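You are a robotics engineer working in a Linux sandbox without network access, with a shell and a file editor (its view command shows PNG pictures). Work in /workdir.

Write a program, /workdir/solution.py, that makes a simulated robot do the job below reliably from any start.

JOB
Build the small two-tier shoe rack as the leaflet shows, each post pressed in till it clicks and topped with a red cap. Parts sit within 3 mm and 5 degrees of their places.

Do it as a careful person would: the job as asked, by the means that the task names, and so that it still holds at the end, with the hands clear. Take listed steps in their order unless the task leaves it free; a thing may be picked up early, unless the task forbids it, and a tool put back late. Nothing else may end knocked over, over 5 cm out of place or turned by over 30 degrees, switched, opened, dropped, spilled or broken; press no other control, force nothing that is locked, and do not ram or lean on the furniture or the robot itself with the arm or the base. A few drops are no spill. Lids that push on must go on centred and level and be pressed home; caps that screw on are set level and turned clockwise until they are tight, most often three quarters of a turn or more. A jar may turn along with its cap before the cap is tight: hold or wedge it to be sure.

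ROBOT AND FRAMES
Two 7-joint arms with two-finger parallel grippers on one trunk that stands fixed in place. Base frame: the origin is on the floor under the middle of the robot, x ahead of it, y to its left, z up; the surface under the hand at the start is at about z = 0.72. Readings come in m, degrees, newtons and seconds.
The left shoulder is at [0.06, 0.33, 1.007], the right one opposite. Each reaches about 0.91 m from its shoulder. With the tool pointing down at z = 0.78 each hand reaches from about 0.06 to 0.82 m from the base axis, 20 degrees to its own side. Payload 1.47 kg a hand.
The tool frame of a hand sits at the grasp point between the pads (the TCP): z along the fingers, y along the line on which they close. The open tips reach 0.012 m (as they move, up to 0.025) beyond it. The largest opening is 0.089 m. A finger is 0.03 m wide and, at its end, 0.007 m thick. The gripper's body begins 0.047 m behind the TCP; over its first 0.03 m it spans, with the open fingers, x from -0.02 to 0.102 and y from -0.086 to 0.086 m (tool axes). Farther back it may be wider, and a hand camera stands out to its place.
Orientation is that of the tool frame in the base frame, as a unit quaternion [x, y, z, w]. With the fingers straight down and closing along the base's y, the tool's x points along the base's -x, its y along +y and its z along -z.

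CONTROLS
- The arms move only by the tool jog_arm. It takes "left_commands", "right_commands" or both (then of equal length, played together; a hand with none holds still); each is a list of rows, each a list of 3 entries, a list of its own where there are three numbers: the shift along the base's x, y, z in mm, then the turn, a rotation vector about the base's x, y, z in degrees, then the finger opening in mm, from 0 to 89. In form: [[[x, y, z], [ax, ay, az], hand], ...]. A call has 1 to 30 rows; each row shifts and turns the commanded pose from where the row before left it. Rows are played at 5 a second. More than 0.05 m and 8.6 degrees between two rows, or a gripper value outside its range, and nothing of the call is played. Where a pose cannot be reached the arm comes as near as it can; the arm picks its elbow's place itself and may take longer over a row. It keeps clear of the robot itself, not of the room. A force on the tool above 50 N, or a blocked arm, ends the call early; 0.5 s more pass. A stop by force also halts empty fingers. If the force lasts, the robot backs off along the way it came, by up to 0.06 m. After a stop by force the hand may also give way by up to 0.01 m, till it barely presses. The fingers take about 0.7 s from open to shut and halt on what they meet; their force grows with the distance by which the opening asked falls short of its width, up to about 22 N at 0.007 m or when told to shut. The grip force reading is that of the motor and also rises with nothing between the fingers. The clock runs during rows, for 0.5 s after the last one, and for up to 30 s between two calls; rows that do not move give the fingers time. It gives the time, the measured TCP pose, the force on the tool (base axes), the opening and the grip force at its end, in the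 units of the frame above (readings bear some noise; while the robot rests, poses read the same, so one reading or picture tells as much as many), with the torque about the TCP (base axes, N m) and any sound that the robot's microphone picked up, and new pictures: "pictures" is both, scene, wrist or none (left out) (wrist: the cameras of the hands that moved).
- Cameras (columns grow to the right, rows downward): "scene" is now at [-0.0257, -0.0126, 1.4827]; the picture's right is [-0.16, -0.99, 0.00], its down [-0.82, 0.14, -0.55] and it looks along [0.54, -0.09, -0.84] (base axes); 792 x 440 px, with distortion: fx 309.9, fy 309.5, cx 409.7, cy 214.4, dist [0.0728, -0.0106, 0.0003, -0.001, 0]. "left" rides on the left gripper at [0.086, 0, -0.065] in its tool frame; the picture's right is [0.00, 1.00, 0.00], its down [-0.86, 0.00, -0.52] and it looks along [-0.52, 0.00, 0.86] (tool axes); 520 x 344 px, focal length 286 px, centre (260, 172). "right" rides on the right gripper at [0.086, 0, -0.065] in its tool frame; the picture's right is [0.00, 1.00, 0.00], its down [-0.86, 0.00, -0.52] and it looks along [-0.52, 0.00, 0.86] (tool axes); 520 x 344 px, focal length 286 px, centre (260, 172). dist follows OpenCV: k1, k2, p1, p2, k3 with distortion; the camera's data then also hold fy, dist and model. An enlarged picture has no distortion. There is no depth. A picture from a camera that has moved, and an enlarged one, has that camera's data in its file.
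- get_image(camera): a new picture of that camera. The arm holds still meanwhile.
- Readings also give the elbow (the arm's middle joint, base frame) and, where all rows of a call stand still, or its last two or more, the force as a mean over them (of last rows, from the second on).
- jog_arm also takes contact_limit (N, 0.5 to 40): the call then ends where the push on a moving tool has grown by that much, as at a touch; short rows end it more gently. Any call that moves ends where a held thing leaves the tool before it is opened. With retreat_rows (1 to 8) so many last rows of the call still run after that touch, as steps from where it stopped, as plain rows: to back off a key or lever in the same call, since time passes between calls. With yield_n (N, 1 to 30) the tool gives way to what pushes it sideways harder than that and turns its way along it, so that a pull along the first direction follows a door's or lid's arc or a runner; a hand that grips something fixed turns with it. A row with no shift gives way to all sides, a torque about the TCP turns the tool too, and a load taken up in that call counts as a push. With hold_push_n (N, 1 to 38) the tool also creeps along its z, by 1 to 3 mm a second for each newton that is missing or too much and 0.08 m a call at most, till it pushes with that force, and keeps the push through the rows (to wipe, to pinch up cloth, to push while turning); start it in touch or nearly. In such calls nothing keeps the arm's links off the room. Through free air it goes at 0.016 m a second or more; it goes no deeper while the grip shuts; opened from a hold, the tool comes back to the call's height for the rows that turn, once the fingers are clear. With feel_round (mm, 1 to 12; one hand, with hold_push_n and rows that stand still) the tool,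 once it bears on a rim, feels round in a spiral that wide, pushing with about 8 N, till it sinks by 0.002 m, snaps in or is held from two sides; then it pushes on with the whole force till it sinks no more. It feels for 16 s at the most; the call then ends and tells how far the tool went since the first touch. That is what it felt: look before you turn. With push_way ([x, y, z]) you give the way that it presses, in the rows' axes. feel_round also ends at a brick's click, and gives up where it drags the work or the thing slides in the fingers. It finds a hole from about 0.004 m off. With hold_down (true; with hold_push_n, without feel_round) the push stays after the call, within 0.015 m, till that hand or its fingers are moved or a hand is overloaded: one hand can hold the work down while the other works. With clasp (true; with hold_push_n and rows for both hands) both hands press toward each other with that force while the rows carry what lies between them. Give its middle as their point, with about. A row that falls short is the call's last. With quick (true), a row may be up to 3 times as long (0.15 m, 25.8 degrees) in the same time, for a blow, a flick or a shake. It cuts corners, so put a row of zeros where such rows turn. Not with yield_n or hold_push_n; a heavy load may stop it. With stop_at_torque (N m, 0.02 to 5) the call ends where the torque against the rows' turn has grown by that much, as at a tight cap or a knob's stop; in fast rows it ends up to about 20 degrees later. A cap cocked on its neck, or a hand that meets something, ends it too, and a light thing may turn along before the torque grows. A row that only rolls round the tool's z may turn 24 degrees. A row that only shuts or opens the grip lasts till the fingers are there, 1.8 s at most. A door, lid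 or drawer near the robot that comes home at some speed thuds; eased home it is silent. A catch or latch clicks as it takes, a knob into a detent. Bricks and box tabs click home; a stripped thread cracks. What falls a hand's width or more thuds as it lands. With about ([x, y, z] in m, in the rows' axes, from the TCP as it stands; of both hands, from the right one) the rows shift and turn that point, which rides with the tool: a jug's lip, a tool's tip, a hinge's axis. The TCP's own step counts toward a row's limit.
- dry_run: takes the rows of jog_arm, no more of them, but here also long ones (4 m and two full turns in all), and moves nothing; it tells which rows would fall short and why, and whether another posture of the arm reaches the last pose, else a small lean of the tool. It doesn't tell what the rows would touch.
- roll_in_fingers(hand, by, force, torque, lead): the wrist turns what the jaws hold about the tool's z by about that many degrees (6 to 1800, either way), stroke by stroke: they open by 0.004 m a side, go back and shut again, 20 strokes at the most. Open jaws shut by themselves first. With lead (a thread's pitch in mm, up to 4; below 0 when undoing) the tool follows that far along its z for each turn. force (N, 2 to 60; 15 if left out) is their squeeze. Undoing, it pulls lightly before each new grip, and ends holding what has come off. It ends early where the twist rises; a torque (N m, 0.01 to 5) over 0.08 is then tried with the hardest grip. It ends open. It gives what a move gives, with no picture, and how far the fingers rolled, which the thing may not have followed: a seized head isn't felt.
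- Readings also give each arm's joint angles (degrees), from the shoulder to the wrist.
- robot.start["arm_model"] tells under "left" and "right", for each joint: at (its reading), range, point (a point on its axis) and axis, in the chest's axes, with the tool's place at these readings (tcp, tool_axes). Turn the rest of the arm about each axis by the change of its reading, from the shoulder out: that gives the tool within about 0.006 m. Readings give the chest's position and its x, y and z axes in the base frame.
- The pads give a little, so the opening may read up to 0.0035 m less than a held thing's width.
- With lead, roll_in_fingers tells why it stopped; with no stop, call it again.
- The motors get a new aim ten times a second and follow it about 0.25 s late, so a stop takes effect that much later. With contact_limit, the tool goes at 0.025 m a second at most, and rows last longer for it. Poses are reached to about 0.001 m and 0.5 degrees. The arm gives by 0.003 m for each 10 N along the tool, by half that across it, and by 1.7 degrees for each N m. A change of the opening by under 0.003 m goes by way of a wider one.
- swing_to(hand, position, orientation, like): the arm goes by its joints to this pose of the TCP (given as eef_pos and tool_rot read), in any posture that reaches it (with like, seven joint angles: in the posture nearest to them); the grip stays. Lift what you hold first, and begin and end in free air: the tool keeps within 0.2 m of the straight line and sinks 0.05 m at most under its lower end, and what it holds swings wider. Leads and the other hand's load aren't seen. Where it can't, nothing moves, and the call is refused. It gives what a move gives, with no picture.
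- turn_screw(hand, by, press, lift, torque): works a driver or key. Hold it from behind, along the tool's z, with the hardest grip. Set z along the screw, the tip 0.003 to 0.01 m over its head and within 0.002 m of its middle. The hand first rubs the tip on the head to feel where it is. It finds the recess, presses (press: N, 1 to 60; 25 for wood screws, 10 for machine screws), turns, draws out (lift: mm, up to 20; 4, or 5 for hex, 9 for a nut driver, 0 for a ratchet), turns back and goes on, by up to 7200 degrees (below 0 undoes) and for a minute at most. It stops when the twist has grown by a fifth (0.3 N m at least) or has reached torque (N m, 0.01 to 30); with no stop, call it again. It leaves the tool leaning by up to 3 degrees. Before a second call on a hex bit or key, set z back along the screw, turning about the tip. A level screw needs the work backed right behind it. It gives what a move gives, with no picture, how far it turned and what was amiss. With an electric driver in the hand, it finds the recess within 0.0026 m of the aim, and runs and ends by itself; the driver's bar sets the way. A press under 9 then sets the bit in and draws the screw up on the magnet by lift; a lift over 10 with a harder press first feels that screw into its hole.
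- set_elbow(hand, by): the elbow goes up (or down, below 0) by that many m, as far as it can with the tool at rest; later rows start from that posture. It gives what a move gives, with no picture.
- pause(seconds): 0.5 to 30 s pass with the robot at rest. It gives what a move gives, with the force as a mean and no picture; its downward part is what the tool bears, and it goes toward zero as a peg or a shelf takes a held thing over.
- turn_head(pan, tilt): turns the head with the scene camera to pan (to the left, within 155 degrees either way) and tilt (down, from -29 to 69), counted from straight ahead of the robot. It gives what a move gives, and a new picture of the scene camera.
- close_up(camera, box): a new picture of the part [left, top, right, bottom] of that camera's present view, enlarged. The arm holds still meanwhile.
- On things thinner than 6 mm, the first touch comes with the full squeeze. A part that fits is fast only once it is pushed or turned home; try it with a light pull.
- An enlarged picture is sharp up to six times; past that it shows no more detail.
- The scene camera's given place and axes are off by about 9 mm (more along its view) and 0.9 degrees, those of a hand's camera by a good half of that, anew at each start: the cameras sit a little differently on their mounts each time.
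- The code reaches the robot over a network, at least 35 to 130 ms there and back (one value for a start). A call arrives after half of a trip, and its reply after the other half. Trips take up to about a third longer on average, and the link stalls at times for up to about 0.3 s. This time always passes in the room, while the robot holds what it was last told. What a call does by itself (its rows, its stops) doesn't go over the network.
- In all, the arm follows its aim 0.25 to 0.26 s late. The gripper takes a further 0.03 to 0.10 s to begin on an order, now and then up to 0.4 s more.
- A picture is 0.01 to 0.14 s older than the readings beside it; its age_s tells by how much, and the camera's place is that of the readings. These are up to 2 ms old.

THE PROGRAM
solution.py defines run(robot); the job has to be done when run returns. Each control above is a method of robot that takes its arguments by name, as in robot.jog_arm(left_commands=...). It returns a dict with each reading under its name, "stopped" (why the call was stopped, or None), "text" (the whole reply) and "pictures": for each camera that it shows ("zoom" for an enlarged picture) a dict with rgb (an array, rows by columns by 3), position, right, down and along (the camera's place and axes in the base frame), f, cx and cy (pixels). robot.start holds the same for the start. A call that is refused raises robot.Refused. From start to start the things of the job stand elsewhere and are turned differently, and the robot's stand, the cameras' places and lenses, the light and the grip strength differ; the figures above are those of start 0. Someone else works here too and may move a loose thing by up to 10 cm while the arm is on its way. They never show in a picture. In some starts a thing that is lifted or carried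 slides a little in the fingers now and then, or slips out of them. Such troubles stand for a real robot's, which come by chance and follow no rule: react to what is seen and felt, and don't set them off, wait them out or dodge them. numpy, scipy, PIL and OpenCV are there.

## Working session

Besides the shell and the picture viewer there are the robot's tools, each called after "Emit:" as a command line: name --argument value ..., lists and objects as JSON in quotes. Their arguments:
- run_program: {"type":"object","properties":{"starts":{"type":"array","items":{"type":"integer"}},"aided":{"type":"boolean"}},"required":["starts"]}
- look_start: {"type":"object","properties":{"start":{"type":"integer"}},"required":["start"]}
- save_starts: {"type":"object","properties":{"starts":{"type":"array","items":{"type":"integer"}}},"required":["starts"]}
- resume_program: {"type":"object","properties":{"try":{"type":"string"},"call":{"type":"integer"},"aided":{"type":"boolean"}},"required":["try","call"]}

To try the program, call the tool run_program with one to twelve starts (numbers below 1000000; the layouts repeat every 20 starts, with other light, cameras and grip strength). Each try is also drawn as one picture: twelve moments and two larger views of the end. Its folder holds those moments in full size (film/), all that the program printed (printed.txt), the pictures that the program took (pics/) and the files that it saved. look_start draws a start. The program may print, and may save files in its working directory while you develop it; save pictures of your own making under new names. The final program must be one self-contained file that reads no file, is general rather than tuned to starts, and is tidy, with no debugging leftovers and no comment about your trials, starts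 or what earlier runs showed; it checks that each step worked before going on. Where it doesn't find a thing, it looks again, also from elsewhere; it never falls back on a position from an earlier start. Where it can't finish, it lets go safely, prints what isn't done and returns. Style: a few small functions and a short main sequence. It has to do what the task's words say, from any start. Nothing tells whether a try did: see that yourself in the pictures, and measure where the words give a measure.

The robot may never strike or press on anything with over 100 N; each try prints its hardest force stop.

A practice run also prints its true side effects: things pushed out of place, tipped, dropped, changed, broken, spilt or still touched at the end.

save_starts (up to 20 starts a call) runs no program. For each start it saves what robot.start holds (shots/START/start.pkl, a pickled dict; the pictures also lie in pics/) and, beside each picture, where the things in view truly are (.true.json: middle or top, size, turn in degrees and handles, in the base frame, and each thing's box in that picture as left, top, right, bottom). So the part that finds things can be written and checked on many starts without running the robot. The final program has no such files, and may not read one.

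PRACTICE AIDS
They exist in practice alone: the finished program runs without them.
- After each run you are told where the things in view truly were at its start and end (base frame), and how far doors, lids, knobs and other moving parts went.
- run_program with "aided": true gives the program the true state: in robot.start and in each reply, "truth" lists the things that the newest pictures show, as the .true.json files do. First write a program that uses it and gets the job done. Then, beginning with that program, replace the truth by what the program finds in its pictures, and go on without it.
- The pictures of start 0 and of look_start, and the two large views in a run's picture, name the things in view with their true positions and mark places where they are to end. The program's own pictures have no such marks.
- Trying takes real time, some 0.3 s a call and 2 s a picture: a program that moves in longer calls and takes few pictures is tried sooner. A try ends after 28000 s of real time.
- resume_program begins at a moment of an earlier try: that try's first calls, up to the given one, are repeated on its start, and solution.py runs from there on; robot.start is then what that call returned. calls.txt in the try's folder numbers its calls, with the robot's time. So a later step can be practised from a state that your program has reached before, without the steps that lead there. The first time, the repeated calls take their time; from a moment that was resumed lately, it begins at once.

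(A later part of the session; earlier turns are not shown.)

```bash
    hook(rack,'support',lambda r,shape,frame,views,marks_only=False:marks_only or LAST.update(s=r,shape=shape,frame=frame,views=views))
    hook(Setback,'__init__',lambda r,s,m:log('SETBACK',m))
    def cal(r,b,views,ms,*a):
        log('  cal',round(r,2),desc(b.rack),err('tier',b.rack),{c[0]:mm(b.rig.mounts[c][:3,3]) for c in ms} if len(ms)>1 else '')
        if len(ms)>1 or r<.6: save('cal',[(b.rack_shape(),b.rack)],views)
    hook(Bench,'calibrate',cal)
    hook(Bench,'find_leaflet',lambda r,b,v:(log('  leaflet',desc(b.leaflet),round(support(LEAFLET,b.leaflet,[v]),2))))
    def sur(r,b,v,*a):
        log('survey',v.camera,' '.join(f"{p.kind.name}{np.round(p.pose[:2,3]*1000).astype(int).tolist()}"+(f'{np.degrees(np.arctan2(p.pose[1,0],p.pose[0,0])):.0f}' if p.kind is RAIL else '') for p in b.loose),'missing',[b.missing(k) for k in STEPS])
        v.cluttered=v.mask([]); save('survey',[(p.kind.shape,p.pose) for p in b.loose],[v])
    hook(Bench,'survey',sur)
    hook(Builder,'choose',lambda r,b,k,s:log('CHOOSE',k.name,s,r[0].hand.side,f'{r[0].cost:.2f}',desc(r[0].part.pose),tool(r[0].grasp),'' if r[1] is None else 'via '+desc(r[1])))
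    def ex(r,b,p): log('  examined',f"{LAST['s']:.2f}",desc(p.part.pose),err(p.part.kind.name,p.part.pose))
    hook(Builder,'examine',ex)
    def rf(r,part,views):
        if views[0].camera!='scene' and getattr(views[0],'close',0): save('look',[(part.kind.shape,r[0].pose)],views); log('  look',round(r[1],2)) if r[1]<.6 else 0
    hook(rack,'refit',rf)
    hook(Builder,'part_view',lambda r,*a,**k:setattr(r,'close',1))
    hook(Builder,'pick',lambda r,b,p:log('  picked',tool(p.grasp),p.hand.reading('opening')))
    def ml0(b,h): LAST['grip']=b.load[1].copy()
    def ml(r,b,h):
        p,g=b.load; d=g@inv(LAST['grip']); v=LAST['views']
        log('  held',[round(support(p.kind.shape,p.pose,[x]),2) for x in v],'slid',mm(g[:3,3]-LAST['grip'][:3,3]),np.round(turn_between(LAST['grip'],g),1).tolist(),err(p.kind.name,p.pose),'rack',mm(b.bench.rack[:2,3]),tool(h.pose))
        save('held',[(p.kind.shape,p.pose)],v)
    hook(Builder,'measure_load',ml,ml0)
    hook(Hand,'lower',lambda r,h,d,force,step:r or log('    touch',mm(h.pose[2,3]),h.reading('contact_force').tolist()))
    hook(Builder,'pressed_home',lambda r,b,h,k,t:log('  pressed',r,mm(h.pose[:3,3]-t[:3,3]),h.reading('contact_force').tolist()))
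    def cf(r,b,h,k,s):
        log('  confirmed',f"{LAST['s']:.2f}",mm(LAST['frame'][:3,3]-(b.bench.rack@k.seats[s])[:3,3]),err(k.name,b.bench.rack@k.seats[s])); save('conf',[(k.shape,LAST['frame'])],LAST['views'])
    hook(Builder,'confirm',cf)
def run(robot):
    global OUT
    OUT=open(f'{DIR}/log.txt','w'); install(); t=time.time(); c=time.process_time()
    try: rack.run(Proxy(robot))
    except Exception: log(traceback.format_exc()[-1500:]); print('CRASH')
    finally:
        log('END real',round(time.time()-t),'cpu',round(time.process_time()-c)); pickle.dump(CALLS,open(f'{DIR}/calls.pkl','wb'))
E
./build.sh dev; cat > t1.py <<'E'
import pickle,time,wrap
from wrap import *
import sys
wrap.OUT=sys.stdout; wrap.DIR='/tmp'; install()
D=pickle.load(open('runs/006_start0/views.pkl','rb'))
x=pickle.load(open('cal0.pkl','rb'))
class Rb: start=pickle.load(open('shots/0/start.pkl','rb'))
b=Builder(Rb); B=b.bench
v=View(D[1][2],pose(x[16:19],np.degrees(x[19:22]))); v.camera='scene'; t=time.time()
print(B.find_rack(v,grid((.5,0),.33,.45,.743)),B.rack[:3,3],time.time()-t); B.origin=B.rack
B.find_leaflet(v); print(time.time()-t); B.survey(v); print(time.time()-t)
for k in STEPS:
    for s in range(len(k.seats)):
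        p,stop=b.choose(k,s); B.loose.remove(p.part); B.built.append((k,s)); print(round(time.time()-t,1))
print([b.planner.viewpoints(h,B.rack[:3,3])[1].round(1) for h in b.rig.hands])
E
python3 t1.py
```

```text
True [ 0.46263067 -0.03062919  0.731     ] 1.8315374851226807
  0     0   leaflet [632.0, -68.3, 719.1] az-5.0 el-30.6 1.0
1.8431463241577148
  0     0 survey scene post[542, -372] post[472, -373] post[403, -373] rail[506, -331]-178 rod[426, 331] rod[489, -503] rod[589, -468] cap[305, -110] cap[293, 105] cap[290, -249] cap[266, -34] missing [1, 1, 1, 0]
9.864734411239624
  0     0 CHOOSE post 0 right 0.46 [402.6, -372.9, 813.3] az63.5 el89.3 yaw180 tilt-0 
10.7
  0     0 CHOOSE post 1 right 0.26 [471.9, -372.6, 813.3] az61.1 el89.3 yaw180 tilt-0 
11.2
  0     0 CHOOSE post 2 right 0.28 [541.6, -372.4, 813.2] az68.5 el89.4 yaw180 tilt-0 
11.5
  0     0 SETBACK no post was found that can be takenTraceback (most recent call last):
  File "/workdir/t1.py", line 14, in <module>
    p,stop=b.choose(k,s); B.loose.remove(p.part); B.built.append((k,s)); print(round(time.time()-t,1))
           ~~~~~~~~^^^^^
  File "/workdir/wrap.py", line 40, in g
    r=f(*a,**k)
  File "/workdir/rack.py", line 1230, in choose
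    raise Setback(f"no {kind.name} was found that can be taken")
rack.Setback: no post was found that can be taken
```

```bash
cd /workdir && ls && wc -l src/*.py wrap.py t1.py && cat build.sh && cat src/1_parts.py
```

```text
__pycache__
build.sh
cal0.pkl
dev.py
geo.py
geo2.py
geo3.py
lay.py
m.png
mont.py
pics
pr.sh
rack.py
runs
shots
show.py
solution.py
src
start0
t1.py
vis0.py
wrap.py
  193 src/1_parts.py
  256 src/2_vision.py
  189 src/3_arms.py
  176 src/4_bench.py
  167 src/5_plan.py
  319 src/6_job.py
   83 wrap.py
   15 t1.py
 1398 total
#!/bin/bash
# build.sh [dev|final]
cd /workdir; cat src/[1-6]_*.py > rack.py
if [ "$1" = final ]; then cp rack.py solution.py; else cat > solution.py <<'F'
import sys; sys.path.insert(0,'/workdir')
from wrap import run
F
fi
python3 -c "import ast;ast.parse(open('rack.py').read())"
"""Builds the two-tier shoe rack in the leaflet's order: posts, rails, rods, caps.

Parts are found by fitting their outlines to the pictures. Each is looked at before it is
taken, measured again in the fingers, lowered gently into its place and then checked.
Lengths are in metres, angles in degrees, and a pose is a 4 x 4 matrix.
"""
from dataclasses import dataclass, field
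from itertools import product

import cv2
import numpy as np
from numpy.linalg import inv, norm
from scipy import ndimage
from scipy.spatial.transform import Rotation


class Setback(Exception):
    """A step went wrong in a way that a fresh look and another try may mend."""


# ---------------------------------------------------------------- geometry

X, Y, Z = np.eye(3)


def pose(position=(0, 0, 0), turn=(0, 0, 0)):
    frame = np.eye(4)
    frame[:3, :3] = Rotation.from_rotvec(turn, degrees=True).as_matrix()
    frame[:3, 3] = position
    return frame


def pose_of_axes(position, *axes):
    frame = pose(position)
    frame[:3, :3] = Rotation.from_matrix(np.column_stack(axes)).as_matrix()
    return frame


def apply(frame, points):
    return np.asarray(points) @ np.swapaxes(frame[..., :3, :3], -1, -2) + frame[..., None, :3, 3]


def shifted(frame, shift):
    moved = frame.copy()
    moved[..., :3, 3] += shift
    return moved


def turn_between(start, end):
    return Rotation.from_matrix(end[:3, :3] @ start[:3, :3].T).as_rotvec(degrees=True)


def distance(one, other):
    return norm(one[:3, 3] - other[:3, 3])


def unit(vectors):
    return vectors / np.maximum(norm(vectors, axis=-1, keepdims=True), 1e-9)


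def dot(a, b):
    return (a * b).sum(-1)


def box(xs, ys, zs):
    return np.array(list(product(xs, ys, zs)), float)


def chain(start, end, radius, step=0.012):
    """A row of balls, each as (x, y, z, radius)."""
    centres = np.linspace(start, end, int(norm(np.subtract(end, start)) / step) + 2)
    return np.column_stack([centres, np.full(len(centres), radius)])


def ring(count=24):
    angles = np.linspace(0, 2 * np.pi, count, endpoint=False)
    return np.outer(np.cos(angles), Y) + np.outer(np.sin(angles), Z)


def lathe(*profile):
    """The corners of a body of revolution about x, from (x, radius) pairs."""
    return np.vstack([x * X + radius * ring() for x, radius in profile])


# ---------------------------------------------------------------- the parts


@dataclass(eq=False)
class Shape:
    """What a camera sees of a thing."""
    pieces: list                                # convex bodies whose outline shows
    blanks: list = field(default_factory=list)  # convex bodies that only hide
    marks: list = field(default_factory=list)   # edges on its faces: (point, tangent, facing)
    colour: str = "dark"


@dataclass(eq=False)
class Kind:
    """A kind of part. Its long axis is x, about its middle."""
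    name: str
    shape: Shape
    half: float       # half its length
    radius: float
    width: float      # where it is gripped
    opening: float    # of the fingers, before and after
    pinch: float      # where along x it is gripped
    depth: float      # how far the fingertips go down past that point
    engage: float     # how far it slides into its place
    push: float       # the force that sets it home, N
    seats: list       # its places, in the lower tier's frame
    round: bool = True


@dataclass(eq=False)
class Part:
    kind: Kind
    pose: np.ndarray

    def bodies(self):
        return [apply(self.pose, body) for body in self.kind.shape.pieces + self.kind.shape.blanks]

    def balls(self):
        reach = self.kind.half - self.kind.radius / 2
        return chain(*apply(self.pose, [-reach * X, reach * X]), self.kind.radius)


UPRIGHT = pose(turn=-90 * Y)
HALF_TURN = pose(turn=180 * Z)
CORNERS = [(0.105, 0.14), (-0.105, 0.14), (0.105, -0.14), (-0.105, -0.14)]
NOTCHES = (0.066, 0.022, -0.022, -0.066)
NOTCH_HALF = 0.0086


def tier_shape():
    """The lower tier, about the point on the board under its middle."""
    bar = np.vstack([box((-0.116, 0.116), (-0.0108, 0.0108), (0.024,)),
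                     box((-0.115, 0.115), (-0.01, 0.01), (0.0012,)),
                     box((-0.1177, 0.1177), (-0.0108, 0.0108), (0.004, 0.0222)),
                     box((-0.116, 0.116), (-0.0126, 0.0126), (0.004, 0.0222))])
    socket = apply(UPRIGHT, lathe((0.022, 0.0127), (0.0413, 0.0127), (0.042, 0.012)))
    return Shape([bar + y * Y for y in (-0.14, 0.14)] + [socket + (x, y, 0) for x, y in CORNERS],
                 [box((x - 0.006, x + 0.006), (-0.128, 0.128), (0.007, 0.019)) for x in NOTCHES])


def post_shape():
    return Shape([lathe((-0.0815, 0.0054), (-0.0795, 0.0074), (-0.0645, 0.0074)),
                  lathe((-0.0645, 0.0114), (-0.0615, 0.0114), (-0.053, 0.0096)),
                  lathe((-0.053, 0.0096), (0.0405, 0.0096)),
                  lathe((0.039, 0.0096), (0.042, 0.0114), (0.0455, 0.0114)),
                  lathe((0.0455, 0.0074), (0.0795, 0.0074), (0.0815, 0.0054))])


def rail_shape():
    """A rail with its notches on top, open towards +y."""
    ends = sorted([-0.1178, 0.1178] + [x + s * NOTCH_HALF for x in NOTCHES for s in (-1, 1)])
    side, top = 0.0129, 0.0106
    pieces = [box((ends[0], ends[-1]), (-side, side), (-top, -0.003)),
              box((ends[0], ends[-1]), (-side, -0.003), (-top, top))]
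    pieces += [box(ends[i:i + 2], (-side, side), (-top, top)) for i in range(0, 10, 2)]
    marks = [((x + s * NOTCH_HALF, y, top), s * Y, (-s, 0, 0.1))
             for x in NOTCHES for s in (-1, 1) for y in np.linspace(0.004, 0.0115, 6)]
    return Shape(pieces, marks=marks)


def rod_shape():
    """A steel rod, known by its two black tips."""
    tips = [lathe((s * 0.136, 0.0063), (s * 0.1412, 0.0063), (s * 0.1422, 0.0053)) for s in (-1, 1)]
    marks = [(s * 0.136 * X + 0.0062 * out, np.cross(out, -s * X), out)
             for s in (-1, 1) for out in ring(32)]
    return Shape(tips, [lathe((-0.136, 0.0061), (0.136, 0.0061))], marks)


def cap_shape():
    """A cap, open towards -x."""
    return Shape([lathe((-0.0114, 0.0118), (0.0045, 0.0118), (0.0085, 0.0106), (0.0114, 0.001))],
                 colour="red")


TIER = tier_shape()
LEAFLET = Shape([box((0, 0.002), (-0.21, 0.21), (0, 0.297))], colour="pale")
POST = Kind("post", post_shape(), half=0.0815, radius=0.0114, width=0.0148, opening=0.036,
            pinch=0.0625, depth=0.014, engage=0.017, push=14,
            seats=[pose((x, y, 0.1065)) @ UPRIGHT for x, y in CORNERS])
RAIL = Kind("rail", rail_shape(), half=0.1178, radius=0.013, width=0.026, opening=0.034,
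            pinch=0, depth=0.006, engage=0.036, push=8, round=False,
            seats=[pose((0, 0.14, 0.163), 180 * Z), pose((0, -0.14, 0.163))])
ROD = Kind("rod", rod_shape(), half=0.1422, radius=0.0063, width=0.0122, opening=0.026,
           pinch=0, depth=0.009, engage=0.014, push=5,
           seats=[pose((x, 0, 0.1663), 90 * Z) for x in NOTCHES])
CAP = Kind("cap", cap_shape(), half=0.0114, radius=0.0118, width=0.0236, opening=0.036,
           pinch=0, depth=0.007, engage=0.014, push=14,
           seats=[pose((x, y, 0.1855)) @ UPRIGHT for x, y in CORNERS])
STEPS = (POST, RAIL, ROD, CAP)
```

```bash
cd /workdir && cat src/2_vision.py
```

```text
# ---------------------------------------------------------------- fitting outlines to pictures

EDGE_NOISE = 0.0004


class View:
    """An undistorted picture, its camera's pose, and what spoils parts of it."""

    def __init__(self, picture, mount):
        rgb = picture["rgb"].astype(np.float32)
        self.light = {"dark": cv2.GaussianBlur(rgb.mean(2), (0, 0), 0.8),
                      "red": cv2.GaussianBlur(100 - 100 * redness(rgb), (0, 0), 0.8),
                      "pale": cv2.GaussianBlur(255 - rgb[..., 2], (0, 0), 0.8)}
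        self.size = np.array(rgb.shape[1::-1])
        self.focal = picture["f"]
        self.centre = np.array([picture["cx"], picture["cy"]]) - 0.5
        self.given = camera_pose(picture)
        self.pose = self.given @ mount
        self.covered = self.mask([])    # by the robot
        self.cluttered = self.mask([])  # by other parts

    def pixels(self, points):
        """Where points of the camera's frame show."""
        return self.centre + self.focal * points[..., :2] / np.maximum(points[..., 2:], 0.01)

    def project(self, points):
        return self.pixels((points - self.pose[:3, 3]) @ self.pose[:3, :3])

    def point_at(self, pixel, height):
        ray = self.pose[:3, :3] @ np.append((pixel - self.centre) / self.focal, 1)
        return self.pose[:3, 3] + ray * (height - self.pose[2, 3]) / ray[2]

    def mask(self, outlines, grow=0):
        mask = np.zeros(self.size[::-1], np.uint8)
        for corners in outlines:
            hull = cv2.convexHull(np.clip(corners * 16, -1e7, 1e7).astype(np.int32))
            cv2.fillConvexPoly(mask, hull, 1, shift=4)
        return cv2.dilate(mask, np.ones((2 * grow + 1,) * 2, np.uint8))

    def mask_of(self, bodies, grow=2):
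        ahead = [b for b in bodies if ((b - self.pose[:3, 3]) @ self.pose[:3, 2]).max() > 0.01]
        return self.mask([self.project(body) for body in ahead], grow)


def camera_pose(picture):
    return pose_of_axes(picture["position"], picture["right"], picture["down"], picture["along"])


def redness(rgb):
    red, green, blue = np.moveaxis(rgb, -1, 0)
    return (red - np.maximum(green, blue)) / (red + 12)


def sample(image, pixels, outside=0, order=0):
    return ndimage.map_coordinates(image, [pixels[..., 1], pixels[..., 0]], order=order,
                                   cval=outside)


def hull_samples(corners, pixels, spacing=3):
    """Evenly spaced points on a convex body's outline, with their outward normals."""
    first = cv2.convexHull(pixels.astype(np.float32), returnPoints=False)[:, 0]
    second = np.roll(first, -1)
    sides = pixels[second] - pixels[first]
    run = np.append(0, np.cumsum(norm(sides, axis=1)))
    spacing = max(spacing, run[-1] / 400)
    steps = np.arange(spacing / 2, run[-1], spacing)
    k = np.searchsorted(run, steps) - 1
    share = ((steps - run[k]) / np.diff(run)[k])[:, None]
    points = corners[first[k]] * (1 - share) + corners[second[k]] * share
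    return points, unit(sides[k, ::-1] * (1, -1))


def visible_edges(shape, view, seen):
    """The shape's points on edges that should show, normals to the light side, which are marks."""
    def shows(points):
        return view.pixels(apply(seen, points))

    points, normals = map(np.vstack, zip(*[hull_samples(p, shows(p)) for p in shape.pieces]))
    spoilt = view.mask([shows(b) for b in shape.pieces + shape.blanks]) | view.cluttered
    free = sample(spoilt, shows(points) + 2.5 * normals, 1) == 0
    points, normals = points[free], normals[free]
    is_mark = np.zeros(len(points), bool)
    if shape.marks:
        at, tangent, facing = np.swapaxes(np.array(shape.marks, float), 0, 1)
        front = dot(unit(facing), unit(inv(seen)[:3, 3] - at)) > 0.2
        along = unit(shows(at + 1e-4 * tangent) - shows(at))
        points = np.vstack([points, at[front]])
        normals = np.vstack([normals, along[front, ::-1] * (-1, 1)])
        is_mark = np.append(is_mark, np.ones(front.sum(), bool))
    pixels = shows(points)
    inside = (pixels > 4).all(1) & (pixels < view.size - 5).all(1)
    keep = inside & (sample(view.covered, pixels, 1) == 0)
    return points[keep], normals[keep], is_mark[keep]


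@dataclass
class Edges:
    """Points of a shape and the picture's edges that were matched to them."""
    points: np.ndarray
    normals: np.ndarray
    pixels: np.ndarray
    scale: np.ndarray     # metres a pixel
    strength: np.ndarray  # of the step in brightness; 0 where there is none
    is_mark: np.ndarray

    def misfit(self, view, seen):
        return dot(view.pixels(apply(seen, self.points)) - self.pixels, self.normals) * self.scale


def match_edges(shape, view, seen, reach):
    """Finds, within reach of each edge of the shape, the best step from dark to light."""
    points, normals, is_mark = visible_edges(shape, view, seen)
    placed = apply(seen, points)
    pixels, scale = view.pixels(placed), placed[:, 2] / view.focal
    span = np.clip(reach / np.median(scale), 2.5, 80) if len(points) else 2.5
    offsets = np.arange(-span - 1.5, span + 1.6, 0.5)
    lines = pixels[:, None] + offsets[:, None] * normals[:, None]
    profile = sample(view.light[shape.colour], lines, np.nan, order=1)
    slope = np.nan_to_num((profile[:, 3:] - profile[:, :-3]) / (profile[:, 3:] + 15))
    offsets = (offsets[3:] + offsets[:-3]) / 2
    peak = (slope[:, 1:-1] >= slope[:, :-2]) & (slope[:, 1:-1] >= slope[:, 2:])
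    merit = peak * slope[:, 1:-1] * np.exp(-0.5 * (offsets[1:-1] / span) ** 2)
    rows, k = np.arange(len(points)), merit.argmax(1) + 1
    rise = np.nan_to_num(profile[:, 3:] - profile[:, :-3])
    a, b, c = (rise[rows, k + i] for i in (-1, 0, 1))
    offset = offsets[k] + 0.25 * np.clip((a - c) / np.minimum(a - 2 * b + c, -1e-6), -4, 4)
    strength = np.where(merit[rows, k - 1] > 0.035, slope[rows, k], 0)
    return Edges(points, normals, pixels + offset[:, None] * normals, scale, strength, is_mark)


def align(shape, views, model, slack, reaches):
    """Finds the unknowns for which model(unknowns), the shape's pose in each camera, fits best."""
    values, ones = np.zeros(len(slack)), np.eye(len(slack))
    for reach in reaches:
        found = [match_edges(shape, view, seen, reach)
                 for view, seen in zip(views, model(values * slack))]
        worth = np.concatenate([(e.strength > 0) * min(1, 40 / max(len(e.scale), 1)) for e in found])

        def misfits(guess):
            return np.concatenate([edges.misfit(view, seen) for edges, view, seen
                                   in zip(found, views, model(guess * slack))]) / EDGE_NOISE

        for _ in range(3):
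            now = misfits(values)
            slopes = np.array([(misfits(values + 1e-3 * one) - now) / 1e-3 for one in ones])
            weighted = slopes * worth / (1 + (now * EDGE_NOISE * 4 / reach) ** 2)
            values = values - np.linalg.solve(weighted @ slopes.T + ones, weighted @ now + values)
    return values * slack


def support(shape, frame, views, marks_only=False):
    """The share of the shape's visible edges that the pictures bear out."""
    agree = []
    for view in views:
        seen = inv(view.pose) @ frame
        edges = match_edges(shape, view, seen, 0.002)
        close = abs(edges.misfit(view, seen)) < np.maximum(0.0008, edges.scale)
        score = close * np.minimum(edges.strength / (0.15 if marks_only else 0.05), 1)
        agree += list(score[edges.is_mark] if marks_only else score)
    return sum(agree) / max(len(agree), 12)


def nudge(values):
    return pose(values[:3], values[3:6])


def fit(shape, start, views, slack, axes=None, reaches=(0.008, 0.004, 0.002, 0.0012)):
    """Refines a pose. The slack is three shifts and three turns, in the given axes."""
    axes = pose(start[:3, 3]) if axes is None else axes
    held, cameras = inv(axes) @ start, [inv(view.pose) @ axes for view in views]

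    def model(values):
        moved = nudge(values) @ held
        return [camera @ moved for camera in cameras]

    return axes @ nudge(align(shape, views, model, np.array(slack), reaches)) @ held


def best_fit(shape, starts, views, slack, enough=0.8, **options):
    """Fits from one start after another until one is good. Gives the best pose and its support."""
    best = None, -1
    for start in starts:
        frame = fit(shape, start, views, slack, **options)
        best = max(best, (frame, support(shape, frame, views)), key=lambda found: found[1])
        if best[1] >= enough:
            break
    return best


# ---------------------------------------------------------------- searching pictures


def grid(middle, half_x, half_y, height, step=0.003):
    xs, ys = (np.arange(-half, half, step) for half in (half_x, half_y))
    return box(xs + middle[0], ys + middle[1], (height,))


def dark_spots(view):
    """Where the picture shows something thin and dark that no known thing explains."""
    grey = view.light["dark"]
    width = int(0.09 * view.focal / (view.pose[2, 3] - 0.7)) | 1
    ground = cv2.morphologyEx(grey, cv2.MORPH_CLOSE, np.ones((width, width), np.uint8))
    return ((grey < 0.68 * ground) & (view.covered == 0) & (view.cluttered == 0)).astype(np.uint8)


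def stick_score(kind, view, middles, axis):
    """How much darker than their surroundings sticks with these middles would be, from 0 to 1."""
    def grey(along, aside=0.0):
        points = middles[:, None] + np.outer(along, axis) + aside * side[:, None]
        return sample(view.light["dark"], view.project(points), 1)

    def darker(inside, outside):
        return np.clip((1 - inside / np.maximum(outside, 1)) / 0.4, 0, 1).mean(1)

    side = unit(np.cross(axis, middles - view.pose[:3, 3]))
    ends, clear = np.array([-1, 1]), kind.radius * 1.2 + 0.004
    tips, body = ends * (kind.half - 0.003), np.linspace(-0.85, 0.85, 12) * kind.half
    at_ends = darker(grey(tips), grey(ends * (kind.half + clear)))
    if kind is not ROD:
        flanks = sum(darker(grey(body), grey(body, s * clear)) for s in ends) / 2
        return 0.7 * flanks + 0.3 * at_ends
    across = np.array([grey(body, aside) for aside in np.linspace(-clear, clear, 9)])
    shaded = darker(np.median(across[2:7].min(0), 1, keepdims=True), across.max(0))
    flanks = sum(darker(grey(tips), grey(tips, s * clear)) for s in ends) / 2
    return (shaded + flanks + at_ends + darker(grey(tips), grey(0.9 * tips))) / 4


def stick_guesses(kind, view, middles, stances, count):
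    """The likeliest poses of a dark stick, from its possible middles and orientations."""
    dark, scored = dark_spots(view), []
    for stance in stances:
        axis, spots = stance[:3, 0], middles
        for end in (1, -1):
            spots = spots[sample(dark, view.project(spots + end * (kind.half - 0.004) * axis)) > 0]
        scores = stick_score(kind, view, spots, axis) if len(spots) else np.zeros(0)
        scored += [(scores[k], shifted(stance, spots[k])) for k in np.flatnonzero(scores > 0.5)]
    guesses = []
    for _, frame in sorted(scored, key=lambda entry: -entry[0]):
        if len(guesses) < count and all(distance(frame, other) > 0.02 for other in guesses):
            guesses.append(frame)
    return guesses


def red_guesses(view, height):
    """The middles of red blobs of a cap's size."""
    red = (view.light["red"] < 58) & (view.covered == 0)
    _, _, stats, centres = cv2.connectedComponentsWithStats(red.astype(np.uint8))
    spots = []
    for (_, _, width, tall, area), centre in zip(stats[1:], centres[1:]):
        spot = view.point_at(centre, height)
        size = np.sqrt(area) * ((spot - view.pose[:3, 3]) @ view.pose[:3, 2]) / view.focal
        if 0.009 < size < 0.042 and area > 0.3 * max(width, tall) ** 2:
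            spots.append(spot)
    return spots
```

```bash
cd /workdir && cat src/3_arms.py src/4_bench.py
```

```text
# ---------------------------------------------------------------- the arms

SIDES = {"left": 1, "right": -1}
DOWN = pose(turn=180 * Y)
HAND_CAMERA = pose_of_axes((0.086, 0, -0.065), Y, (-0.856, 0, -0.517), (-0.517, 0, 0.856))
UPPER_ARM, FOREARM, WRIST_OFFSET, TOOL_LENGTH = 0.2977, 0.3511, 0.076, 0.247
WIDE_OPEN = 0.089


def tool_turn(yaw, tilt=0):
    """Fingers down, turned about the vertical, then tilted towards the camera's side."""
    return pose(turn=yaw * Z) @ DOWN @ pose(turn=tilt * Y)


def finger_boxes(opening):
    """The fingers as boxes in the tool's frame, each as its x, y and z ranges."""
    gap, tip = opening / 2, 0.025 - 0.013 * (opening / WIDE_OPEN) ** 3
    steps = [(0.015, 0.008, tip - 0.02, tip), (0.015, 0.02, -0.03, tip - 0.02),
             (0.02, 0.042, -0.06, tip - 0.04)]
    return [((-half, half), sorted((s * gap, s * (gap + thick))), (top, end))
            for half, thick, top, end in steps for s in (-1, 1)]


def hand_boxes(opening):
    return finger_boxes(opening) + [((-0.025, 0.025), (-0.066, 0.066), (-0.1, -0.045)),
                                    ((-0.043, 0.043), (-0.058, 0.058), (-0.3, -0.1)),
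                                    ((-0.062, -0.03), (-0.02, 0.02), (-0.15, -0.08)),
                                    ((0.03, 0.107), (-0.025, 0.025), (-0.125, -0.044))]


def box_gaps(frames, boxes, balls):
    """For each frame, the least gap between its boxes and the balls."""
    boxes = np.array(boxes, np.float32)
    local = abs(apply(inv(frames), balls[:, :3]).astype(np.float32)[:, :, None] - boxes.mean(2))
    beyond = local - np.ptp(boxes, axis=2) / 2
    gaps = norm(np.maximum(beyond, 0), axis=-1) + np.minimum(beyond.max(-1), 0)
    return (gaps.min(2) - balls[:, 3]).min(1)


class Rig:
    """The robot, its latest readings, and how its cameras truly sit on their mounts."""

    def __init__(self, robot):
        self.robot = robot
        self.readings = dict(robot.start)
        self.pictures = dict(robot.start["pictures"])
        self.mounts = {camera: pose() for camera in ("scene", *SIDES)}
        self.hands = [Hand(self, side) for side in SIDES]
        self.sounds = []

    def call(self, control, **arguments):
        reply = getattr(self.robot, control)(**arguments)
        self.readings.update(reply)
        self.pictures.update(reply.get("pictures") or {})
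        self.sounds.append(str(reply.get("heard", "")))
        return reply

    def view(self, camera, points):
        """A new picture, enlarged as far as it can be with these points in it."""
        whole = dict(self.pictures[camera])
        if camera in SIDES:
            frame = self.hand(camera).pose @ HAND_CAMERA
            whole.update(zip(("right", "down", "along", "position"), frame[:3].T))
        wide = View(whole, self.mounts[camera])
        pixels = np.clip(wide.project(np.asarray(points)), 0, wide.size)
        half = np.clip(np.max((np.ptp(pixels, axis=0) + 16) / wide.size), 1 / 6, 1) * wide.size / 2
        middle = np.clip((pixels.min(0) + pixels.max(0)) / 2, half, wide.size - half)
        corners = np.round([*(middle - half), *(middle + half)], 1).tolist()
        view = View(self.call("close_up", camera=camera, box=corners)["pictures"]["zoom"],
                    self.mounts[camera])
        view.camera = camera
        hands = [self.hand(camera)] if camera in SIDES else self.hands
        view.covered = view.mask_of([b for hand in hands for b in hand.bodies(camera in SIDES)], 3)
        return view

    def hand(self, side):
        return next(hand for hand in self.hands if hand.side == side)


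class Hand:
    """One arm: its geometry and its plain moves."""

    def __init__(self, rig, side):
        self.rig, self.side, self.sign = rig, side, SIDES[side]
        chest = pose_of_axes(rig.readings["chest position"], *rig.readings["chest axes"])
        self.shoulder = apply(chest, [rig.readings["arm_model"][side]["point"][0]])[0]
        self.rest = shifted(tool_turn(180 + 60 * self.sign), (0.25, 0.62 * self.sign, 1.05))
        self.asked = WIDE_OPEN

    def reading(self, name):
        return np.array(self.rig.readings[f"{self.side}_{name}"])

    @property
    def pose(self):
        turn = Rotation.from_quat(self.reading("tool_rot")).as_rotvec(degrees=True)
        return pose(self.reading("eef_pos"), turn)

    def bodies(self, fingers_only):
        opening = float(self.reading("opening"))
        boxes = finger_boxes(opening) if fingers_only else hand_boxes(opening)
        bodies = [apply(self.pose, box(*ranges)) for ranges in boxes]
        if not fingers_only:
            cube, wrist = box(*[(-0.055, 0.055)] * 3), self.posture(self.pose)[0]
            bodies.append(np.vstack([cube + wrist, cube + self.reading("elbow")]))
        return bodies

    def posture(self, tools):
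        """For tool poses: the wrist's place, the reach to spare, and the last joint's twist."""
        along = tools[..., :3, 2]
        flange = tools[..., :3, 3] - TOOL_LENGTH * along
        level = unit((flange - self.shoulder) * (1, 1, 0))
        outward = unit(level - dot(level, along)[..., None] * along)
        wrist = flange - WRIST_OFFSET * outward
        spare = UPPER_ARM + FOREARM - norm(wrist - self.shoulder, axis=-1)
        twist = np.arctan2(dot(outward, tools[..., :3, 1]), dot(outward, tools[..., :3, 0]))
        return wrist, spare, np.degrees(twist)

    def route(self, targets, step=0.04):
        """The poses from here through the targets, turning the way that the wrist allows."""
        poses, twist = [self.pose], self.sign * self.reading("joint angles")[6]
        for end in targets:
            start, turn = poses[-1], turn_between(poses[-1], end)

            def leg(count, spin):
                shares = np.linspace(0, 1, count + 1)[:, None]
                turns = (Rotation.from_rotvec(shares * spin * Z, degrees=True)
                         * Rotation.from_rotvec(shares * turn, degrees=True))
                frames = np.tile(start, (count + 1, 1, 1))
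                frames[:, :3, :3] = turns.as_matrix() @ start[:3, :3]
                return shifted(frames, shares * (end[:3, 3] - start[:3, 3]))

            twists = np.unwrap(self.posture(leg(24, 0))[2], period=360)
            twist += twists[-1] - twists[0]
            spin = -360 * np.sign(twist) if abs(twist) > 192 else 0
            twist += spin
            fine = leg(24, spin)
            angle = sum(norm(turn_between(a, b)) for a, b in zip(fine, fine[1:]))
            poses += list(leg(int(max(distance(start, end) / step, angle / 7.5)) + 1, spin)[1:])
        return np.array(poses)

    def play(self, rows, **limits):
        """Plays rows of (shift, turn). Tells whether they all ran."""
        rows = [[(1000 * np.array(shift)).tolist(), np.array(turn, float).tolist(), 1000 * self.asked]
                for shift, turn in rows]
        return not any(self.rig.call("jog_arm", **{f"{self.side}_commands": rows[k:k + 30]},
                                     **limits)["stopped"] for k in range(0, len(rows), 30))

    def move(self, *targets, step=0.04, **limits):
        poses = self.route(targets, step)
        return self.play([(b[:3, 3] - a[:3, 3], turn_between(a, b))
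                          for a, b in zip(poses, poses[1:])], **limits)

    def settle(self, target):
        """Goes to a pose near by and takes out what error is left."""
        self.move(target, step=0.02)
        for _ in range(3):
            now = self.pose
            shift, turn = target[:3, 3] - now[:3, 3], turn_between(now, target)
            if norm(shift) < 0.0006 and norm(turn) < 0.2:
                return
            self.move(shifted(pose(turn=0.7 * turn) @ shifted(now, -now[:3, 3]),
                              now[:3, 3] + 0.7 * shift))
        if distance(self.pose, target) > 0.004:
            raise Setback("the hand did not get where it should")

    def lower(self, drop, force, step):
        """Goes straight down until it feels this force. Tells whether it got all the way."""
        count = int(drop / step) + 1
        return self.play([(-drop / count * Z, 0 * Z)] * count, contact_limit=force)

    def press(self, force):
        self.play([(0 * Z, 0 * Z)] * 6, hold_push_n=force, push_way=[0, 0, -1])

    def fingers(self, opening):
        self.asked = opening
        self.play([(0 * Z, 0 * Z)] * 2)

    def holds(self, kind):
        return kind.width - 0.0035 < self.reading("opening") < 2 * kind.radius + 0.0035

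    def unfold(self):
        """From any posture to the resting pose, with the elbow up and the wrist untwisted."""
        here = self.pose
        self.move(shifted(here, (min(0.4 - here[0, 3], 0), 0, max(1.07 - here[2, 3], 0))))
        self.rig.call("swing_to", hand=self.side, position=self.rest[:3, 3].tolist(),
                      orientation=Rotation.from_matrix(self.rest[:3, :3]).as_quat().tolist(),
                      like=[-57, -26, 0, 128, 0, 78, 3])


# ---------------------------------------------------------------- what is where

BOARD_HEIGHT = 0.731
FLAT_SLACK = (0.01, 0.01, 0.0002, 0.05, 0.05, 3)
LOOSE_SLACK = (0.01, 0.01, 0.002, 2, 2, 4)
LYING = [pose(turn=yaw * Z) for yaw in range(0, 180, 2)]


class Bench:
    """The rack as far as it is built, the loose parts and the leaflet."""

    def __init__(self, rig):
        self.rig = rig
        self.rack = None     # the lower tier's pose
        self.origin = None   # its pose when first seen
        self.leaflet = None
        self.built = []      # (kind, index of its seat)
        self.loose = []

    @property
    def board(self):
        return self.rack[2, 3]

    def open_seats(self, kind):
        return [k for k in range(len(kind.seats)) if (kind, k) not in self.built]

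    def built_parts(self):
        return [Part(kind, self.rack @ kind.seats[k]) for kind, k in self.built]

    def rack_shape(self):
        shape = Shape(list(TIER.pieces), list(TIER.blanks))
        for kind, k in self.built:
            bodies = shape.pieces if kind in (POST, RAIL) else shape.blanks
            bodies += Part(kind, kind.seats[k]).bodies()
        return shape

    def rack_bodies(self):
        shape = self.rack_shape()
        return [apply(self.rack, body) for body in shape.pieces + shape.blanks]

    def leaflet_bodies(self):
        return [] if self.leaflet is None else [apply(self.leaflet, LEAFLET.pieces[0])]

    def note_clutter(self, view, but=None, rack=True):
        """Marks where other known things show in the view."""
        bodies = [body for part in self.loose if part is not but for body in part.bodies()]
        view.cluttered = view.mask_of(bodies + (self.rack_bodies() if rack else []), 1)
        return view

    def balls(self, but=None):
        """Everything that a hand must keep clear of."""
        tier = [chain((-0.108, y, 0.012), (0.108, y, 0.012), 0.013) for y in (-0.14, 0.14)]
        tier += [chain((x, -0.13, 0.013), (x, 0.13, 0.013), 0.006, 0.02) for x in NOTCHES]
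        tier += [[(x, y, 0.03, 0.013)] for x, y in CORNERS]
        groups = [(self.rack, np.vstack(tier))]
        if self.leaflet is not None:
            groups += [(self.leaflet, chain((0.005, -0.205, z), (0.005, 0.205, z), 0.016, 0.03))
                       for z in np.linspace(0.01, 0.29, 10)]
        balls = [np.column_stack([apply(frame, b[:, :3]), b[:, 3]]) for frame, b in groups]
        return np.vstack(balls + [part.balls() for part in self.built_parts() + self.loose
                                  if part is not but])

    def area(self):
        """The corners of the space in which parts may lie."""
        return apply(self.origin, box((-0.3, 0.36), (-0.62, 0.55), (0, 0.19)))

    def find_rack(self, view, middles):
        """Finds the lower tier in a view by its two dark bars."""
        height = middles[0, 2] - 0.012
        guesses = []
        for bar, side in product(stick_guesses(RAIL, view, middles, LYING, 24), (-1, 1)):
            bar = bar if bar[0, 0] > 0 else bar @ HALF_TURN
            partner = apply(bar, [0.28 * side * Y])
            guesses.append((stick_score(RAIL, view, partner, bar[:3, 0])[0],
                            shifted(bar @ pose(0.14 * side * Y), (height - bar[2, 3]) * Z)))
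        guesses = [frame for _, frame in sorted(guesses, key=lambda guess: -guess[0])[:8]]
        frame, share = best_fit(self.rack_shape(), guesses, [view], (0.01, 0.01, 0.01, 1, 1, 3))
        if share > 0.55:
            self.rack = pose((*frame[:2, 3], height), np.degrees(np.arctan2(*frame[1::-1, 0])) * Z)
        return share > 0.55

    def follow_rack(self, view):
        """Updates the rack's pose from the scene camera's view, in case it was moved."""
        frame, share = best_fit(self.rack_shape(), [self.rack], [view], FLAT_SLACK)
        if share > 0.55:
            self.rack = frame
            return
        view.cluttered = view.mask([])
        if not self.find_rack(view, grid(self.rack[:2, 3], 0.2, 0.32, self.board + 0.012)):
            raise Setback("the rack is not to be seen")
        self.rack = fit(self.rack_shape(), self.rack, [view], FLAT_SLACK)

    def calibrate(self, views, mount_slack, rack_slack, reaches):
        """Fits the rack's pose and the mounts of the cameras named in mount_slack together."""
        cameras = list(mount_slack)

        def mount(values, camera):
            change = values[6 + 6 * cameras.index(camera):] if camera in cameras else np.zeros(6)
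            return self.rig.mounts[camera] @ nudge(change)

        def model(values):
            rack = self.rack @ nudge(values)
            return [inv(view.given @ mount(values, view.camera)) @ rack for view in views]

        slack = np.concatenate([rack_slack] + [np.repeat(mount_slack[c], 3) for c in cameras])
        values = align(self.rack_shape(), views, model, slack, reaches)
        self.rack = self.rack @ nudge(values)
        self.rig.mounts = {camera: mount(values, camera) for camera in self.rig.mounts}
        for view in views:
            view.pose = view.given @ self.rig.mounts[view.camera]
        return min(support(self.rack_shape(), self.rack, [view]) for view in views)

    def find_leaflet(self, view):
        """Finds the leaflet that leans behind the rack."""
        starts = [self.rack @ pose((x, y, -0.011), 27 * Y)
                  for x in (0.17, 0.21, 0.25) for y in (-0.05, 0, -0.1, 0.05)]
        frame, share = best_fit(LEAFLET, starts, [view], (0.03, 0.03, 0.001, 0.1, 2, 6), 0.6,
                                reaches=(0.03, 0.015, 0.008, 0.004, 0.002))
        self.leaflet = frame if share > 0.3 else starts[0]

    def survey(self, view, kinds=STEPS):
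        """Finds the loose parts that the view shows. Keeps the ones known that it cannot show."""
        view.covered |= view.mask_of(self.leaflet_bodies(), 1)
        hidden = view.covered | view.mask_of(self.rack_bodies(), 0)
        self.loose = [part for part in self.loose if part.kind not in kinds
                      or sample(hidden, view.project(part.pose[None, :3, 3]), 1)[0]]
        searches = [(POST, [UPRIGHT], 0.0825), (RAIL, LYING, 0.011), (ROD, LYING, 0.016),
                    (CAP, [UPRIGHT], 0.0114), (POST, LYING, 0.0114)]
        for kind, stances, height in searches:
            while kind in kinds and self.missing(kind) > 0:
                self.note_clutter(view)
                if not self.find_parts(kind, view, stances, self.board + height):
                    break

    def missing(self, kind):
        return len(self.open_seats(kind)) - len(self.loose_parts(kind))

    def loose_parts(self, kind):
        return [part for part in self.loose if part.kind is kind]

    def find_parts(self, kind, view, stances, height):
        """Adds the parts of a kind that fit the view well. Tells whether there were any."""
        corners = self.area()
        if kind is CAP:
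            view.covered |= view.mask_of([body for part in self.built_parts() if part.kind is CAP
                                          for body in part.bodies()], 4)
            guesses = [shifted(UPRIGHT, spot) for spot in red_guesses(view, height)
                       if (spot[:2] > corners.min(0)[:2]).all() and (spot < corners.max(0))[:2].all()]
        else:
            middles = grid(corners.mean(0), *np.ptp(corners, axis=0)[:2] / 2, height)
            guesses = stick_guesses(kind, view, middles, stances, 12)
        fits = [refit(Part(kind, guess), [view]) for guess in guesses]
        count = len(self.loose)
        for part, share in sorted(fits, key=lambda found: -found[1]):
            if (share > 0.6 and self.missing(kind) > 0 and not self.collides(part)
                    and support(kind.shape, part.pose, [self.note_clutter(view)]) > 0.6):
                self.loose.append(part)
        return len(self.loose) > count

    def collides(self, part):
        """Whether the part would lie within another one."""
        mine, others = part.balls(), self.balls(but=part)
        gaps = norm(mine[:, None, :3] - others[:, :3], axis=-1) - mine[:, None, 3] - others[:, 3]
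        return gaps.min() < -0.008


def refit(part, views):
    """The loose part as these views show it, with its support."""
    kind, stands = part.kind, part.pose[2, 0] > 0.9
    slack = (0.01, 0.01, 0.001, 0.3, 0.3, 0.1) if stands else LOOSE_SLACK
    frames = [fit(kind.shape, start, views, slack)
              for start in [part.pose] + [part.pose @ HALF_TURN] * (kind is RAIL)]
    frame = max(frames, key=lambda frame: support(kind.shape, frame, views, marks_only=kind is RAIL))
    return Part(kind, frame), support(kind.shape, frame, views)
```

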